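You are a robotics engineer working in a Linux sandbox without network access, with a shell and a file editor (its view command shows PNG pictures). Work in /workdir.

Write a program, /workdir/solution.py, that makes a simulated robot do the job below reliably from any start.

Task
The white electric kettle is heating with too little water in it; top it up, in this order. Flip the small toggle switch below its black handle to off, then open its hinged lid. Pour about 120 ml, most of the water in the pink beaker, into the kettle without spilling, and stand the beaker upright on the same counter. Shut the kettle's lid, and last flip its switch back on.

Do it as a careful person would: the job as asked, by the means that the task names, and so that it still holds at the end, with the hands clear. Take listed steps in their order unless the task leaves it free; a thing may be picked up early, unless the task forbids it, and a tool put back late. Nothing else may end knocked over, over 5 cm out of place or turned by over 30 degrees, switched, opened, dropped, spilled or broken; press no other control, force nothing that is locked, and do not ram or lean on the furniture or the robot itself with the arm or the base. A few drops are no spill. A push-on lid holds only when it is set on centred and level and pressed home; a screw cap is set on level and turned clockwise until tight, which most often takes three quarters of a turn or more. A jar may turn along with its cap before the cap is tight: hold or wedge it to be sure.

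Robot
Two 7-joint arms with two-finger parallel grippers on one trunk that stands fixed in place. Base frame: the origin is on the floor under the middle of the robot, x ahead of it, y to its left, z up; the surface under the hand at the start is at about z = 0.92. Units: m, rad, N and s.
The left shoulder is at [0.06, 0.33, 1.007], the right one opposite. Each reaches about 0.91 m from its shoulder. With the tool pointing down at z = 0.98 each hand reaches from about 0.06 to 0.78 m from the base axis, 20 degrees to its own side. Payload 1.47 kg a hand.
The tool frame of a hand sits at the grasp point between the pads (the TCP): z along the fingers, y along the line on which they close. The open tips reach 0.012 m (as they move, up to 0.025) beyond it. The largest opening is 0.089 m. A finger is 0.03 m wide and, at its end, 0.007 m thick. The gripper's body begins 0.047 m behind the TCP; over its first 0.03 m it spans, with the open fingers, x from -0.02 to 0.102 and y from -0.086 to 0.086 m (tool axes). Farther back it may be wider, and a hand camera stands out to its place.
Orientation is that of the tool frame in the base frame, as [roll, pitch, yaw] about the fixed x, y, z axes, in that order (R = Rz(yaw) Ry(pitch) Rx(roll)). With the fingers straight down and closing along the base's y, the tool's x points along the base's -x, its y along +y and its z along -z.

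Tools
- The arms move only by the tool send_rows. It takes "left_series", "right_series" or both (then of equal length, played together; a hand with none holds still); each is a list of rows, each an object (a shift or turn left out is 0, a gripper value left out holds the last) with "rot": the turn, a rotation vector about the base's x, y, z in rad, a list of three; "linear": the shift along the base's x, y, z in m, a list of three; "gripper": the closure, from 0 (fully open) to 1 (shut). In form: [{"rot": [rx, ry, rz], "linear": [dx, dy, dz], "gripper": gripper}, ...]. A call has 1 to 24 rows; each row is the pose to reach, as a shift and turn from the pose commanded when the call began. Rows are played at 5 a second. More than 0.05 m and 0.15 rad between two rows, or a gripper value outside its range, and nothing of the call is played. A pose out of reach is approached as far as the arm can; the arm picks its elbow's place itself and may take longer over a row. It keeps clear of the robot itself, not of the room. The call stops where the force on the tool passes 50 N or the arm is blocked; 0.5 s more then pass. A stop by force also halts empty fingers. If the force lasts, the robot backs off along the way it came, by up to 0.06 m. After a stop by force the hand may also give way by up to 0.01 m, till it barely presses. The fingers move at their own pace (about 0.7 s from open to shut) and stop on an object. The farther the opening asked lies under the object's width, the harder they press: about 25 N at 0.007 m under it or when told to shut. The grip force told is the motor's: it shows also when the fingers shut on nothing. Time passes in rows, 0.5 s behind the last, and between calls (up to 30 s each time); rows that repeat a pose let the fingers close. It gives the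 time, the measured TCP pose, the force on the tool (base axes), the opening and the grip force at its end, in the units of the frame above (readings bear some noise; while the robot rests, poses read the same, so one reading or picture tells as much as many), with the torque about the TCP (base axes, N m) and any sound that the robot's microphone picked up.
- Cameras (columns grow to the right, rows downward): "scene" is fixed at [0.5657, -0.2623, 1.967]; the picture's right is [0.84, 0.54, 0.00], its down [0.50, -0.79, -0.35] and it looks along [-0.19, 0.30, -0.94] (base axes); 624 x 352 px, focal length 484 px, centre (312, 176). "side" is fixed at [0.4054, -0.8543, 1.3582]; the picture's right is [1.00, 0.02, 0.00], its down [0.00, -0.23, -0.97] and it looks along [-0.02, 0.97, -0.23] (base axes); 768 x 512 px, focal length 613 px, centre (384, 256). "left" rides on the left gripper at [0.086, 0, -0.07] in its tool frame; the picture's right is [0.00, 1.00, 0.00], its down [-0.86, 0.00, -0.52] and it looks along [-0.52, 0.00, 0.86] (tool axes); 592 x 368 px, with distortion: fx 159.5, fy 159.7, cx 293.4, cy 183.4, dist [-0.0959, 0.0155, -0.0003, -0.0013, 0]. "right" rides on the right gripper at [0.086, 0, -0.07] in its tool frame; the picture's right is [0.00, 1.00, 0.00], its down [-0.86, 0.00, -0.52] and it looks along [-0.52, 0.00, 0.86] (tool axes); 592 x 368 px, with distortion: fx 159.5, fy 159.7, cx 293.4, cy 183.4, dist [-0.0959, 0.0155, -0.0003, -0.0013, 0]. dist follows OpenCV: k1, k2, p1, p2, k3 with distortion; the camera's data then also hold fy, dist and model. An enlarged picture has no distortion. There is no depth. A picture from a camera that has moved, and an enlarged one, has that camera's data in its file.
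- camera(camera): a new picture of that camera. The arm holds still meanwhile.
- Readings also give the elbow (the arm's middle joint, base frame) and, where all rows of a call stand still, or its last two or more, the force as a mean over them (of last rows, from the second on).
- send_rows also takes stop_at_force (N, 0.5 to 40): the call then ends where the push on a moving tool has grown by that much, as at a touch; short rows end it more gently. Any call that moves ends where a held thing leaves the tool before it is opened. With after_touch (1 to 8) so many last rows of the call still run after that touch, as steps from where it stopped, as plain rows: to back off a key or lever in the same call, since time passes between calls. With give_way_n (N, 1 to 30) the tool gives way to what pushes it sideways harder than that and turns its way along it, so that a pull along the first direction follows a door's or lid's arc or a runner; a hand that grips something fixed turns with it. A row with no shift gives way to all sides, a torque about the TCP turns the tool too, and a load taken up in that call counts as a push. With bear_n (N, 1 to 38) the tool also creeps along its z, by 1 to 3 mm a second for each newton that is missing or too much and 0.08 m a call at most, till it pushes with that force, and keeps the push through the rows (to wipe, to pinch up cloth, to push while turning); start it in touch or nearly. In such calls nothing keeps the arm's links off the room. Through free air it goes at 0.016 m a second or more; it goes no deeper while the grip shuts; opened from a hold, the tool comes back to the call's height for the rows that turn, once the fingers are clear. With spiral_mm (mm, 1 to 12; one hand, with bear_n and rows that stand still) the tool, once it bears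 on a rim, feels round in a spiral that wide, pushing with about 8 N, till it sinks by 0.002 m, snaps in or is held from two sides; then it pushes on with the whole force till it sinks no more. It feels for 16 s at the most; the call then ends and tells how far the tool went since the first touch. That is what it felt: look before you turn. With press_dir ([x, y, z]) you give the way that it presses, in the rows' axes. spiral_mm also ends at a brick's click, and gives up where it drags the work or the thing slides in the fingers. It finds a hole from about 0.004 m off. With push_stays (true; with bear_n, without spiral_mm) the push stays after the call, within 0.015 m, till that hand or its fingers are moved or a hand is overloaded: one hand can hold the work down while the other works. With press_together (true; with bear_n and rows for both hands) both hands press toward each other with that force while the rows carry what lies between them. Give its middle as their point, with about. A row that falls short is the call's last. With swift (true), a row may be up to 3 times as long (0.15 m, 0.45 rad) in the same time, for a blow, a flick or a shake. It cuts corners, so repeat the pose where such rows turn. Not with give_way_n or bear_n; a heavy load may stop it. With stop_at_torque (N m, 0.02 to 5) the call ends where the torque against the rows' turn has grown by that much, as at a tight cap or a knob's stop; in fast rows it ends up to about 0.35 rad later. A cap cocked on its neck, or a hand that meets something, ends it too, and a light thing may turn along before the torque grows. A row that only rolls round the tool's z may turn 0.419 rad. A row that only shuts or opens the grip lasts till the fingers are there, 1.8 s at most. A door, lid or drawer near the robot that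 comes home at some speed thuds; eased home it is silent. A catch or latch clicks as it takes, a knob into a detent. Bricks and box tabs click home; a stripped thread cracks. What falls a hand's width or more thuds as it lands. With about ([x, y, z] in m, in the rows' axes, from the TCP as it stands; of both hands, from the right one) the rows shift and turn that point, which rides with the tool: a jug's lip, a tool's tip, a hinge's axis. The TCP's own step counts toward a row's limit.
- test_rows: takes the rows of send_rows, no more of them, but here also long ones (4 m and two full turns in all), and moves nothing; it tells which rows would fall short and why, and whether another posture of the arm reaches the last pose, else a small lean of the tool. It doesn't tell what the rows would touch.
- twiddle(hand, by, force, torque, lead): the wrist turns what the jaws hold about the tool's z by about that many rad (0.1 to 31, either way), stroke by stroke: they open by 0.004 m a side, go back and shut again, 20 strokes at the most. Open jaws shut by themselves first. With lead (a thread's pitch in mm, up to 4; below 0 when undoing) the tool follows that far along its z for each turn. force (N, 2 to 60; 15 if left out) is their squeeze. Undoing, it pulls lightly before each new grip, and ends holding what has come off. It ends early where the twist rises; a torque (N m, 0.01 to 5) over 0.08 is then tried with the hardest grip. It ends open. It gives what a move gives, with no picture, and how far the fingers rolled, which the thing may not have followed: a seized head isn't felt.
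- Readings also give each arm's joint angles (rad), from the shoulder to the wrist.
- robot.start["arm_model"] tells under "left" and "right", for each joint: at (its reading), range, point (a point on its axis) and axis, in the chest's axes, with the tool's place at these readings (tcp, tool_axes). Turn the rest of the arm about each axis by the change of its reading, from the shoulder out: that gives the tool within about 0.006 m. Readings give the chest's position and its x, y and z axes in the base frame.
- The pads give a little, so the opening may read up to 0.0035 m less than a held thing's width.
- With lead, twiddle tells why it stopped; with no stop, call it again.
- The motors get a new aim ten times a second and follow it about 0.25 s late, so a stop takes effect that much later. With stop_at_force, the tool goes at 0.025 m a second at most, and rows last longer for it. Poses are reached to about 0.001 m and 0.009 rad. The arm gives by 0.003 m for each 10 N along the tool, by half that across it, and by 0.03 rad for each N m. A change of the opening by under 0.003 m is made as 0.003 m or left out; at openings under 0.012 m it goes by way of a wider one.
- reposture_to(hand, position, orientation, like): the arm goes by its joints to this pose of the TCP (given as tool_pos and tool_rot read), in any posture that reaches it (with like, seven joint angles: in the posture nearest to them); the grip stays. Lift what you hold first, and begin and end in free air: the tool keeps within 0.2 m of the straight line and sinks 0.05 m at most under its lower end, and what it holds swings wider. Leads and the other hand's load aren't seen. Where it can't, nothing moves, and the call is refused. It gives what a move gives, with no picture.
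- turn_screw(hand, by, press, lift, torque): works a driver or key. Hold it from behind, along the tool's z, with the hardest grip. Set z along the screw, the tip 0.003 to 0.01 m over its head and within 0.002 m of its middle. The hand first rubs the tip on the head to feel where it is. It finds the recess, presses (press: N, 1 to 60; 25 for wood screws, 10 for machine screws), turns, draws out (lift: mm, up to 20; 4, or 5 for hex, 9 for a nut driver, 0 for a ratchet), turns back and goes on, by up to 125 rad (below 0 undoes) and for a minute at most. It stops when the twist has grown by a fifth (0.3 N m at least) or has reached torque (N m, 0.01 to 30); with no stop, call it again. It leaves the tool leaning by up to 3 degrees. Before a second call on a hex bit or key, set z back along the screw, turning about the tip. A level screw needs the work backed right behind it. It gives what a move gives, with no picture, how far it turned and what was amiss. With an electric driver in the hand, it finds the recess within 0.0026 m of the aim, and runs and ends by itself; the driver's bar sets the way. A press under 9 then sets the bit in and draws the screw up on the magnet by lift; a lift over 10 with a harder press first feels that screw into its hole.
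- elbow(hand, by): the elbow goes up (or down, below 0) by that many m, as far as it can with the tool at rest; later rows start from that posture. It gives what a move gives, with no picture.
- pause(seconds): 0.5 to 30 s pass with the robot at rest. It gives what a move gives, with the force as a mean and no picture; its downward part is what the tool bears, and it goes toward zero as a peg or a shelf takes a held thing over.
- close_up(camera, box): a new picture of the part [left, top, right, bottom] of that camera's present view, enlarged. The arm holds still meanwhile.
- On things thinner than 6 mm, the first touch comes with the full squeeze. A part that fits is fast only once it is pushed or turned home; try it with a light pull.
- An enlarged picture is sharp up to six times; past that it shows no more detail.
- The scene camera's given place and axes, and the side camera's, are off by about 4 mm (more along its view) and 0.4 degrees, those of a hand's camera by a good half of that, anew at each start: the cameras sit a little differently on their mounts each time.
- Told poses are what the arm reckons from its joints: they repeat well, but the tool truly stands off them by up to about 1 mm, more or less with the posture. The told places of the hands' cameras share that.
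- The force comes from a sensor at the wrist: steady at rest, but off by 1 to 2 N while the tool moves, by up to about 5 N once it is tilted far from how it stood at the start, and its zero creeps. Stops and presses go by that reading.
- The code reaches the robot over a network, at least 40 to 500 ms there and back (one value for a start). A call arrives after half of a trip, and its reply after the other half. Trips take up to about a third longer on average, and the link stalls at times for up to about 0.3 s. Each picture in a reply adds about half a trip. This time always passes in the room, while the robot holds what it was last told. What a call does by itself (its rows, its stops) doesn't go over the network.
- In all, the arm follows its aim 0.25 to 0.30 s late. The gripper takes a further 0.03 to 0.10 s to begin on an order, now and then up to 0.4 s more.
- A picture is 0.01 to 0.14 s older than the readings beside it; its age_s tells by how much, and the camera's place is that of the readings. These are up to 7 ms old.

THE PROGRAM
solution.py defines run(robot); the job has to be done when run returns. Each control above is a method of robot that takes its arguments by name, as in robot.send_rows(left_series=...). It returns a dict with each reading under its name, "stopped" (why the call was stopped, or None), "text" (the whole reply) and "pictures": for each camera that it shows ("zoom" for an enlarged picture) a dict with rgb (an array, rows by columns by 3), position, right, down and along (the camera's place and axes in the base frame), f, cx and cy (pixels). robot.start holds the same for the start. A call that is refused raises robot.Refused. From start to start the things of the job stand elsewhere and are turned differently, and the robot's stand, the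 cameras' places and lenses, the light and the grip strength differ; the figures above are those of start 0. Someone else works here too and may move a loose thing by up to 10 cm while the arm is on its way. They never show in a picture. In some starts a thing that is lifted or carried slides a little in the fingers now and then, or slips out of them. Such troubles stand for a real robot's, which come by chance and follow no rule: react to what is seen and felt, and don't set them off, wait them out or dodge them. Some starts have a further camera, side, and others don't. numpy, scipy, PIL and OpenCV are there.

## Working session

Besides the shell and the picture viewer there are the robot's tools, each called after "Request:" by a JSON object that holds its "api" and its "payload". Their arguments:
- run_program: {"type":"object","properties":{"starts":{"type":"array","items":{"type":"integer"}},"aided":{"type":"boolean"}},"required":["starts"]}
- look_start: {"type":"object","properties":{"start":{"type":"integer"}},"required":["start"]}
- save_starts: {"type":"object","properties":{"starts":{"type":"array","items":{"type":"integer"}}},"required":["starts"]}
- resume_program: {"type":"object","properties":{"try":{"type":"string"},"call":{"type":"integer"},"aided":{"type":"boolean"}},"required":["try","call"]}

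Start 0 reads:
time_s: 0.0
left_tool_pos: [0.2966, 0.1209, 1.3406]
left_tool_rot: [-3.14, 0.0, -3.142]
left_wrist_force: [0.0, 0.0, 0.0]
left_ft_torque: [0.0, 0.0, 0.0]
left_width: 0.0887
left_grasp_force: 0.1
left_joint angles: [0.651, -0.063, 0.063, 0.911, 0.007, 2.292, -2.423]
left_elbow: [0.085, 0.307, 1.303]
right_tool_pos: [0.3064, -0.0938, 1.341]
right_tool_rot: [-3.141, 0.0, 3.142]
right_wrist_force: [0.0, 0.0, 0.0]
right_ft_torque: [0.0, 0.0, 0.0]
right_width: 0.0887
right_grasp_force: 0.0
right_joint angles: [0.74, 0.056, 0.028, 0.761, -0.002, 2.325, -2.375]
right_elbow: [0.1101, -0.2829, 1.2969]
chest position: [-0.0001, 0.0, 1.007]
chest axes: [[1.0, 0.0, 0.0], [0.0, 1.0, 0.0], [0.0, 0.0, 1.0]]
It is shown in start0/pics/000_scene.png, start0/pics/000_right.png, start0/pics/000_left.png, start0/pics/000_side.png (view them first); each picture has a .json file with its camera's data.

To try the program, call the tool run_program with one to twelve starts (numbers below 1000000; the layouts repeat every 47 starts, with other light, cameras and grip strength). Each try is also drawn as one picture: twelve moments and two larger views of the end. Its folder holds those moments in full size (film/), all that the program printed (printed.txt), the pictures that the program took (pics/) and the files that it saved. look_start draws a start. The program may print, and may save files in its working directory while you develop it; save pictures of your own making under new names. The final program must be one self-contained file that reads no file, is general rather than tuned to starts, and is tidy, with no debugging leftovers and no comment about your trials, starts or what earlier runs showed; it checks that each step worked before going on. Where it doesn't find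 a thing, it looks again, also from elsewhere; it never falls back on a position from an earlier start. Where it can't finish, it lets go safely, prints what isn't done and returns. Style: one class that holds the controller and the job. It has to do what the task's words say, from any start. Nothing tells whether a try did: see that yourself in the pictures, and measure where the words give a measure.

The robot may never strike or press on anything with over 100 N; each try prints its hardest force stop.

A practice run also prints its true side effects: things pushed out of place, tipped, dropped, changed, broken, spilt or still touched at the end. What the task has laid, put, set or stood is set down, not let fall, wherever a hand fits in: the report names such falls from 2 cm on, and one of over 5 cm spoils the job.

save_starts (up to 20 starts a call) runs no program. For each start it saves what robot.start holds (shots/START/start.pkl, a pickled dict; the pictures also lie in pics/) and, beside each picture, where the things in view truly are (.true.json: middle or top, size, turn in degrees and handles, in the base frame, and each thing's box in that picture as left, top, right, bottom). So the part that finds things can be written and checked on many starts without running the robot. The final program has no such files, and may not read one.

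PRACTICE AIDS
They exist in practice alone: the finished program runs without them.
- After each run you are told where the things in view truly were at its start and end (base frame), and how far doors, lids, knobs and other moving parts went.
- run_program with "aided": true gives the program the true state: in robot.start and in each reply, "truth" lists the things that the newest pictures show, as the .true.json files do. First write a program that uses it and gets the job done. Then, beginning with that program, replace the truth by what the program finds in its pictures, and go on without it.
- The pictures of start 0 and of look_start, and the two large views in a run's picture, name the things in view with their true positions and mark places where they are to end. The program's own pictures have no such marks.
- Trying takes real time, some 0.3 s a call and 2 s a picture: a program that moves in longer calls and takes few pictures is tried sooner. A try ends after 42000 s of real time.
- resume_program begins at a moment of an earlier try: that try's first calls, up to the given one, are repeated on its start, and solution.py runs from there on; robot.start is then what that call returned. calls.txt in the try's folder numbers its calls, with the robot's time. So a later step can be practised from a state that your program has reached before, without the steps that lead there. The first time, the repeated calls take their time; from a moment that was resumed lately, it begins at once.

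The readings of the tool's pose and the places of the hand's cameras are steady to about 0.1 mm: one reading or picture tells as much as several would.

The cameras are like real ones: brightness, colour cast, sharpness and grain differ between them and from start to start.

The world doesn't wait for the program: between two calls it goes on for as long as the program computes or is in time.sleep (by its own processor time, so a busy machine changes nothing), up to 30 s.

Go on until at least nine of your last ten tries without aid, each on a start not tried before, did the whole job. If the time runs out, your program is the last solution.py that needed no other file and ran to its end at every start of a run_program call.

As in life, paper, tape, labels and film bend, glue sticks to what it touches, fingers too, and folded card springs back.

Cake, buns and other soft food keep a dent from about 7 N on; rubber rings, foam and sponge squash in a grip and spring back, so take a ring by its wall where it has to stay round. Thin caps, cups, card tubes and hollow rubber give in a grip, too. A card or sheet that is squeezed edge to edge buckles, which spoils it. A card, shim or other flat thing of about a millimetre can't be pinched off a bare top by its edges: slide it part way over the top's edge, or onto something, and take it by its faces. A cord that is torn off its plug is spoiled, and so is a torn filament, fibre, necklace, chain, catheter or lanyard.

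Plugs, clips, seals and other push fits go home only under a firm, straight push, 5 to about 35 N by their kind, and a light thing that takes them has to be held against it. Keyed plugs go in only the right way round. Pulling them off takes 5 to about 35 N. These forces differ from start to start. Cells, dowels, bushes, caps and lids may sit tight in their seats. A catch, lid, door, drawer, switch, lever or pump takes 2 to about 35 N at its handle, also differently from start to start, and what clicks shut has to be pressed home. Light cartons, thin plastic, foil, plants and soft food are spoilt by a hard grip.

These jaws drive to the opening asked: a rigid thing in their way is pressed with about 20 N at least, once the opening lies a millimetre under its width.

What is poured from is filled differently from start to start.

```bash
cd /workdir; ls -laR . | head -50; cat start0/pics/*.json | head -150; nproc; free -g; python3 -c "import cv2, scipy, numpy; print(cv2.__version__, scipy.__version__, numpy.__version__)"
```

```text
.:
total 16
drwxr-xr-x  4 agent agent 4096 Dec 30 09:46 .
drwxr-xr-x 22 root  root  4096 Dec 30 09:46 ..
drwxr-xr-x  2 agent agent 4096 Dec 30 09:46 pics
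drwxr-xr-x  3 agent agent 4096 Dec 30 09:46 start0

./pics:
total 8
drwxr-xr-x 2 agent agent 4096 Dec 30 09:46 .
drwxr-xr-x 4 agent agent 4096 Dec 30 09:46 ..

./start0:
total 12
drwxr-xr-x 3 agent agent 4096 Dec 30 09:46 .
drwxr-xr-x 4 agent agent 4096 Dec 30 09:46 ..
drwxr-xr-x 2 agent agent 4096 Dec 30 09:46 pics

./start0/pics:
total 1596
drwxr-xr-x 2 agent agent   4096 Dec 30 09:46 .
drwxr-xr-x 3 agent agent   4096 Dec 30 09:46 ..
-rw-r--r-- 1 agent agent    272 Jan  1  1970 000_left.json
-rw-r--r-- 1 agent agent 354338 Jan  1  1970 000_left.png
-rw-r--r-- 1 agent agent    276 Jan  1  1970 000_right.json
-rw-r--r-- 1 agent agent 305436 Jan  1  1970 000_right.png
-rw-r--r-- 1 agent agent    197 Jan  1  1970 000_scene.json
-rw-r--r-- 1 agent agent 302178 Jan  1  1970 000_scene.png
-rw-r--r-- 1 agent agent    197 Jan  1  1970 000_side.json
-rw-r--r-- 1 agent agent 642180 Jan  1  1970 000_side.png
{"position": [0.2107, 0.1228, 1.4099], "right": [-0.0002, 1.0, -0.0017], "down": [0.856, 0.001, 0.517], "along": [0.517, -0.0014, -0.856], "f": 159.5, "cx": 293.4, "cy": 183.4, "fy": 159.7, "dist": [-0.0959, 0.0155, -0.0003, -0.0013, 0], "model": "radial", "age_s": 0.027}{"position": [0.2206, -0.0933, 1.4105], "right": [-0.0003, 1.0, 0.0005], "down": [0.8554, 0.0001, 0.5181], "along": [0.5181, 0.0006, -0.8554], "f": 159.5, "cx": 293.4, "cy": 183.4, "fy": 159.7, "dist": [-0.0959, 0.0155, -0.0003, -0.0013, 0], "model": "radial", "age_s": 0.046}{"position": [0.5657, -0.2623, 1.967], "right": [0.8437, 0.5368, 0.0], "down": [0.5023, -0.7894, -0.3529], "along": [-0.1894, 0.2977, -0.9357], "f": 483.6, "cx": 312.0, "cy": 176.0, "age_s": 0.021}{"position": [0.4054, -0.8543, 1.3582], "right": [0.9998, 0.0197, 0.0], "down": [0.0045, -0.2298, -0.9732], "along": [-0.0192, 0.973, -0.2298],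 "f": 613.3, "cx": 384.0, "cy": 256.0, "age_s": 0.025}2
               total        used        free      shared  buff/cache   available
Mem:               3           0           3           0           0           3
Swap:              0           0           0
4.12.0 1.16.1 2.3.5
```

View /workdir/start0/pics/000_scene.png

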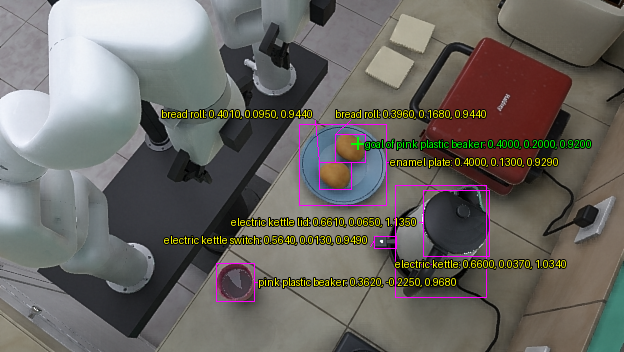

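View /workdir/start0/pics/000_side.png

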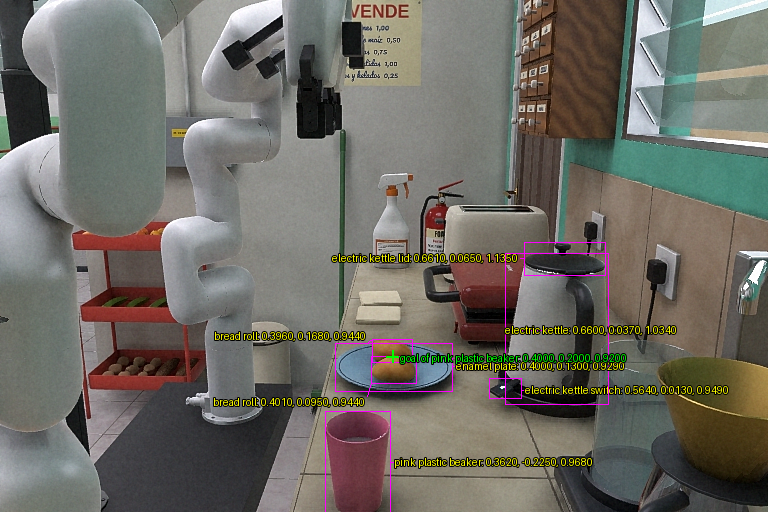

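View /workdir/start0/pics/000_left.png

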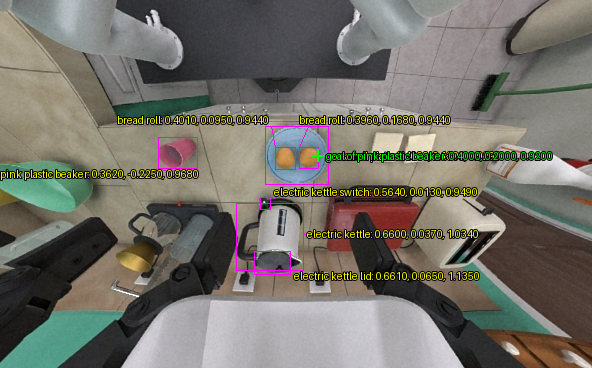

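View /workdir/start0/pics/000_right.png

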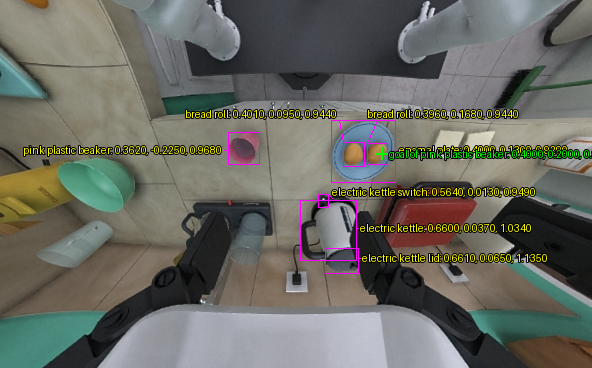

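Request:
{"api": "save_starts", "payload": {"starts": [0,1,2,3,4,5,6,7,8,9,10,11,12,13,14,15,16,17,18,19]}}

```text
shots/0: start.pkl, pics/000_scene.true.json, pics/000_right.true.json, pics/000_left.true.json, pics/000_side.true.json
shots/1: start.pkl, pics/000_scene.true.json, pics/000_right.true.json, pics/000_left.true.json, pics/000_side.true.json
shots/2: start.pkl, pics/000_scene.true.json, pics/000_right.true.json, pics/000_left.true.json, pics/000_side.true.json
shots/3: start.pkl, pics/000_scene.true.json, pics/000_right.true.json, pics/000_left.true.json, pics/000_side.true.json
shots/4: start.pkl, pics/000_scene.true.json, pics/000_right.true.json, pics/000_left.true.json, pics/000_side.true.json
shots/5: start.pkl, pics/000_scene.true.json, pics/000_right.true.json, pics/000_left.true.json, pics/000_side.true.json
shots/6: start.pkl, pics/000_scene.true.json, pics/000_right.true.json, pics/000_left.true.json, pics/000_side.true.json
shots/7: start.pkl, pics/000_scene.true.json, pics/000_right.true.json, pics/000_left.true.json, pics/000_side.true.json
start 8: the simulator could not run this start; take another
shots/9: start.pkl, pics/000_scene.true.json, pics/000_right.true.json, pics/000_left.true.json, pics/000_side.true.json
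shots/10: start.pkl, pics/000_scene.true.json, pics/000_right.true.json, pics/000_left.true.json, pics/000_side.true.json
shots/11: start.pkl, pics/000_scene.true.json, pics/000_right.true.json, pics/000_left.true.json, pics/000_side.true.json
shots/12: start.pkl, pics/000_scene.true.json, pics/000_right.true.json, pics/000_left.true.json, pics/000_side.true.json
shots/13: start.pkl, pics/000_scene.true.json, pics/000_right.true.json, pics/000_left.true.json, pics/000_side.true.json
shots/14: start.pkl, pics/000_scene.true.json, pics/000_right.true.json, pics/000_left.true.json, pics/000_side.true.json
shots/15: start.pkl, pics/000_scene.true.json, pics/000_right.true.json, pics/000_left.true.json, pics/000_side.true.json
shots/16: start.pkl, pics/000_scene.true.json, pics/000_right.true.json, pics/000_left.true.json, pics/000_side.true.json
shots/17: start.pkl, pics/000_scene.true.json, pics/000_right.true.json, pics/000_left.true.json, pics/000_side.true.json
shots/18: start.pkl, pics/000_scene.true.json, pics/000_right.true.json, pics/000_left.true.json, pics/000_side.true.json
shots/19: start.pkl, pics/000_scene.true.json, pics/000_right.true.json, pics/000_left.true.json, pics/000_side.true.json
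```

```bash
cd /workdir; ls shots shots/0 shots/0/pics; cat shots/0/pics/000_scene.true.json; echo; python3 -c "
import pickle
d=pickle.load(open('shots/0/start.pkl','rb'))
for k,v in d.items():
    if k=='pictures':
        for c,p in v.items(): print(c,{a:(b.shape if hasattr(b,'shape') and a=='rgb' else b) for a,b in p.items()})
    else: print(k,':',v)
"
```

```text
shots:
0
1
10
11
12
13
14
15
16
17
18
19
2
3
4
5
6
7
9

shots/0:
pics
start.pkl

shots/0/pics:
000_left.json
000_left.png
000_left.true.json
000_right.json
000_right.png
000_right.true.json
000_scene.json
000_scene.png
000_scene.true.json
000_side.json
000_side.png
000_side.true.json
{"time_s": 0.0, "things": [{"name": "electric kettle switch", "centre": [0.564, 0.013, 0.949], "handles": [[0.559, 0.01, 0.951]], "moves": "turns", "axis": [0.5, -0.87, 0.0], "pivot": [0.597, 0.032, 0.958], "now": 14.0, "shut_open": [0.0, 14.0], "box": [374, 236, 396, 248]}, {"name": "electric kettle lid", "centre": [0.661, 0.065, 1.135], "handles": [[0.66, 0.081, 1.158]], "moves": "turns", "axis": [1.0, 0.0, 0.0], "pivot": [0.66, 0.006, 1.135], "now": -0.0, "shut_open": [0.0, 82.0], "box": [423, 190, 489, 256]}, {"name": "pink plastic beaker", "centre": [0.362, -0.225, 0.968], "size": [0.072, 0.072, 0.095], "yaw": -80.0, "tilt": 0, "foot_top_z": [0.92, 1.015], "box": [216, 263, 254, 301]}, {"name": "electric kettle", "centre": [0.66, 0.037, 1.034], "size": [0.219, 0.156, 0.196], "yaw": -90.0, "tilt": 0, "foot_top_z": [0.936, 1.132], "handles": [[0.66, -0.057, 1.049]], "box": [395, 185, 486, 297]}, {"name": "street counter", "top": [0.4, 0.2, 0.92], "size": [1.24, 0.18], "yaw": 90.0}, {"name": "bread roll", "centre": [0.396, 0.168, 0.944], "corners": [[0.366, 0.185, 0.954], [0.375, 0.145, 0.94], [0.427, 0.152, 0.941], [0.414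, 0.195, 0.943]], "top_z": 0.964, "box": [335, 134, 365, 162]}, {"name": "bread roll", "centre": [0.401, 0.095, 0.944], "corners": [[0.371, 0.075, 0.942], [0.428, 0.073, 0.939], [0.431, 0.113, 0.943], [0.376, 0.115, 0.94]], "top_z": 0.964, "box": [319, 162, 351, 189]}, {"name": "enamel plate", "centre": [0.4, 0.13, 0.929], "size": [0.2, 0.2, 0.018], "yaw": 90.0, "tilt": 0, "foot_top_z": [0.92, 0.938], "box": [299, 124, 386, 205]}]}
stopped : None
text : time_s: 0.0
left_tool_pos: [0.2966, 0.1209, 1.3406]
left_tool_rot: [-3.14, 0.0, -3.142]
left_wrist_force: [0.0, 0.0, 0.0]
left_ft_torque: [0.0, 0.0, 0.0]
left_width: 0.0887
left_grasp_force: 0.1
left_joint angles: [0.651, -0.063, 0.063, 0.911, 0.007, 2.292, -2.423]
left_elbow: [0.085, 0.307, 1.303]
right_tool_pos: [0.3064, -0.0938, 1.341]
right_tool_rot: [-3.141, 0.0, 3.142]
right_wrist_force: [0.0, 0.0, 0.0]
right_ft_torque: [0.0, 0.0, 0.0]
right_width: 0.0887
right_grasp_force: 0.0
right_joint angles: [0.74, 0.056, 0.028, 0.761, -0.002, 2.325, -2.375]
right_elbow: [0.1101, -0.2829, 1.2969]
chest position: [-0.0001, 0.0, 1.007]
chest axes: [[1.0, 0.0, 0.0], [0.0, 1.0, 0.0], [0.0, 0.0, 1.0]]
time_s : 0.0
left_tool_pos : [0.2966, 0.1209, 1.3406]
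left_tool_rot : [-3.14, 0.0, -3.142]
left_wrist_force : [0.0, 0.0, 0.0]
left_ft_torque : [0.0, 0.0, 0.0]
left_width : 0.0887
left_grasp_force : 0.1
left_joint angles : [0.651, -0.063, 0.063, 0.911, 0.007, 2.292, -2.423]
left_elbow : [0.085, 0.307, 1.303]
right_tool_pos : [0.3064, -0.0938, 1.341]
right_tool_rot : [-3.141, 0.0, 3.142]
right_wrist_force : [0.0, 0.0, 0.0]
right_ft_torque : [0.0, 0.0, 0.0]
right_width : 0.0887
right_grasp_force : 0.0
right_joint angles : [0.74, 0.056, 0.028, 0.761, -0.002, 2.325, -2.375]
right_elbow : [0.1101, -0.2829, 1.2969]
chest position : [-0.0001, 0.0, 1.007]
chest axes : [[1.0, 0.0, 0.0], [0.0, 1.0, 0.0], [0.0, 0.0, 1.0]]
scene {'position': array([ 0.5657, -0.2623,  1.967 ]), 'right': array([0.8437, 0.5368, 0.    ]), 'down': array([ 0.5023, -0.7894, -0.3529]), 'along': array([-0.1894,  0.2977, -0.9357]), 'f': 483.6, 'cx': 312.0, 'cy': 176.0, 'age_s': 0.021, 'rgb': (352, 624, 3)}
right {'position': array([ 0.2206, -0.0933,  1.4105]), 'right': array([-3.e-04,  1.e+00,  5.e-04]), 'down': array([8.554e-01, 1.000e-04, 5.181e-01]), 'along': array([ 5.181e-01,  6.000e-04, -8.554e-01]), 'f': 159.5, 'cx': 293.4, 'cy': 183.4, 'fy': 159.7, 'dist': array([-0.0959,  0.0155, -0.0003, -0.0013,  0.    ]), 'model': 'radial', 'age_s': 0.046, 'rgb': (368, 592, 3)}
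left {'position': array([0.2107, 0.1228, 1.4099]), 'right': array([-2.0e-04,  1.0e+00, -1.7e-03]), 'down': array([0.856, 0.001, 0.517]), 'along': array([ 0.517 , -0.0014, -0.856 ]), 'f': 159.5, 'cx': 293.4, 'cy': 183.4, 'fy': 159.7, 'dist': array([-0.0959,  0.0155, -0.0003, -0.0013,  0.    ]), 'model': 'radial', 'age_s': 0.027, 'rgb': (368, 592, 3)}
side {'position': array([ 0.4054, -0.8543,  1.3582]), 'right': array([0.9998, 0.0197, 0.    ]), 'down': array([ 0.0045, -0.2298, -0.9732]), 'along': array([-0.0192,  0.973 , -0.2298]), 'f': 613.3, 'cx': 384.0, 'cy': 256.0, 'age_s': 0.025, 'rgb': (512, 768, 3)}
arm_model : {'left': {'at': [0.65188, -0.06266, 0.06318, 0.91071, 0.00733, 2.29249, -2.42269], 'range': [[-3.05433, 3.05433], [-2.02458, 2.05949], [-3.05433, 3.05433], [-0.05236, 3.15905], [-3.05433, 3.05433], [-1.65806, 3.10669], [-3.05433, 3.05433]], 'point': [[0.06, 0.33, 0.0], [0.06, 0.33, 0.0], [0.0454, 0.3411, 0.2924], [0.085, 0.3068, 0.2957], [0.2395, 0.1711, 0.5804], [0.2395, 0.1711, 0.5804], [0.2967, 0.1209, 0.4834]], 'axis': [[0.0, 0.0, -1.0], [0.6066, 0.795, 0.0], [0.0498, -0.038, -0.998], [0.6555, 0.7552, 0.004], [-0.5647, 0.4936, -0.6614], [0.6591, 0.752, -0.0016], [0.0003, 0.0018, 1.0]], 'slides': [False, False, False, False, False, False, False], 'tcp': [0.2966, 0.1206, 0.3336], 'tool_axes': [[-1.0, 0.0007, 0.0003], [0.0007, 1.0, -0.0018], [-0.0003, -0.0018, -1.0]]}, 'right': {'at': [0.73985, 0.0555, 0.02758, 0.76079, -0.00244, 2.32443, -2.37574], 'range': [[-3.05433, 3.05433], [-2.02458, 2.05949], [-3.05433, 3.05433], [-0.05236, 3.15905], [-3.05433, 3.05433], [-1.65806, 3.10669], [-3.05433, 3.05433]], 'point': [[0.06, -0.33, 0.0], [0.06, -0.33, 0.0], [0.072, -0.319, 0.2925], [0.1097, -0.2826, 0.2896], [0.2515, -0.1465, 0.5807], [0.2515, -0.1465, 0.5807],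 [0.3063, -0.0938, 0.4837]], 'axis': [[0.0, 0.0, 1.0], [-0.6742, 0.7385, 0.0], [0.041, 0.0375, 0.9985], [-0.6943, 0.7197, 0.0015], [0.5252, 0.5051, 0.6849], [-0.6931, 0.7209, -0.0002], [0.0007, 0.0003, -1.0]], 'slides': [False, False, False, False, False, False, False], 'tcp': [0.3064, -0.0938, 0.3339], 'tool_axes': [[-1.0, 0.0002, -0.0007], [0.0002, 1.0, 0.0003], [0.0007, 0.0003, -1.0]]}}
```

Request:
{"api": "save_starts", "payload": {"starts": [20,21,22,23,24,25,26,27,28,29,30,31,32,33,34,35,36,37,38,39]}}

```text
shots/20: start.pkl, pics/000_scene.true.json, pics/000_right.true.json, pics/000_left.true.json, pics/000_side.true.json
shots/21: start.pkl, pics/000_scene.true.json, pics/000_right.true.json, pics/000_left.true.json, pics/000_side.true.json
shots/22: start.pkl, pics/000_scene.true.json, pics/000_right.true.json, pics/000_left.true.json, pics/000_side.true.json
shots/23: start.pkl, pics/000_scene.true.json, pics/000_right.true.json, pics/000_left.true.json, pics/000_side.true.json
shots/24: start.pkl, pics/000_scene.true.json, pics/000_right.true.json, pics/000_left.true.json, pics/000_side.true.json
shots/25: start.pkl, pics/000_scene.true.json, pics/000_right.true.json, pics/000_left.true.json, pics/000_side.true.json
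shots/26: start.pkl, pics/000_scene.true.json, pics/000_right.true.json, pics/000_left.true.json, pics/000_side.true.json
shots/27: start.pkl, pics/000_scene.true.json, pics/000_right.true.json, pics/000_left.true.json, pics/000_side.true.json
shots/28: start.pkl, pics/000_scene.true.json, pics/000_right.true.json, pics/000_left.true.json, pics/000_side.true.json
shots/29: start.pkl, pics/000_scene.true.json, pics/000_right.true.json, pics/000_left.true.json, pics/000_side.true.json
shots/30: start.pkl, pics/000_scene.true.json, pics/000_right.true.json, pics/000_left.true.json, pics/000_side.true.json
shots/31: start.pkl, pics/000_scene.true.json, pics/000_right.true.json, pics/000_left.true.json, pics/000_side.true.json
shots/32: start.pkl, pics/000_scene.true.json, pics/000_right.true.json, pics/000_left.true.json, pics/000_side.true.json
shots/33: start.pkl, pics/000_scene.true.json, pics/000_right.true.json, pics/000_left.true.json, pics/000_side.true.json
shots/34: start.pkl, pics/000_scene.true.json, pics/000_right.true.json, pics/000_left.true.json, pics/000_side.true.json
shots/35: start.pkl, pics/000_scene.true.json, pics/000_right.true.json, pics/000_left.true.json, pics/000_side.true.json
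shots/36: start.pkl, pics/000_scene.true.json, pics/000_right.true.json, pics/000_left.true.json, pics/000_side.true.json
shots/37: start.pkl, pics/000_scene.true.json, pics/000_right.true.json, pics/000_left.true.json, pics/000_side.true.json
shots/38: start.pkl, pics/000_scene.true.json, pics/000_right.true.json, pics/000_left.true.json, pics/000_side.true.json
shots/39: start.pkl, pics/000_scene.true.json, pics/000_right.true.json, pics/000_left.true.json, pics/000_side.true.json
```

Request:
{"api": "save_starts", "payload": {"starts": [40,41,42,43,44,45,46,47,48,49,55]}}

```text
shots/40: start.pkl, pics/000_scene.true.json, pics/000_right.true.json, pics/000_left.true.json, pics/000_side.true.json
shots/41: start.pkl, pics/000_scene.true.json, pics/000_right.true.json, pics/000_left.true.json, pics/000_side.true.json
shots/42: start.pkl, pics/000_scene.true.json, pics/000_right.true.json, pics/000_left.true.json, pics/000_side.true.json
shots/43: start.pkl, pics/000_scene.true.json, pics/000_right.true.json, pics/000_left.true.json, pics/000_side.true.json
shots/44: start.pkl, pics/000_scene.true.json, pics/000_right.true.json, pics/000_left.true.json, pics/000_side.true.json
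shots/45: start.pkl, pics/000_scene.true.json, pics/000_right.true.json, pics/000_left.true.json, pics/000_side.true.json
shots/46: start.pkl, pics/000_scene.true.json, pics/000_right.true.json, pics/000_left.true.json, pics/000_side.true.json
shots/47: start.pkl, pics/000_scene.true.json, pics/000_right.true.json, pics/000_left.true.json, pics/000_side.true.json
shots/48: start.pkl, pics/000_scene.true.json, pics/000_right.true.json, pics/000_left.true.json, pics/000_side.true.json
shots/49: start.pkl, pics/000_scene.true.json, pics/000_right.true.json, pics/000_left.true.json, pics/000_side.true.json
start 55: the simulator could not run this start; take another
```

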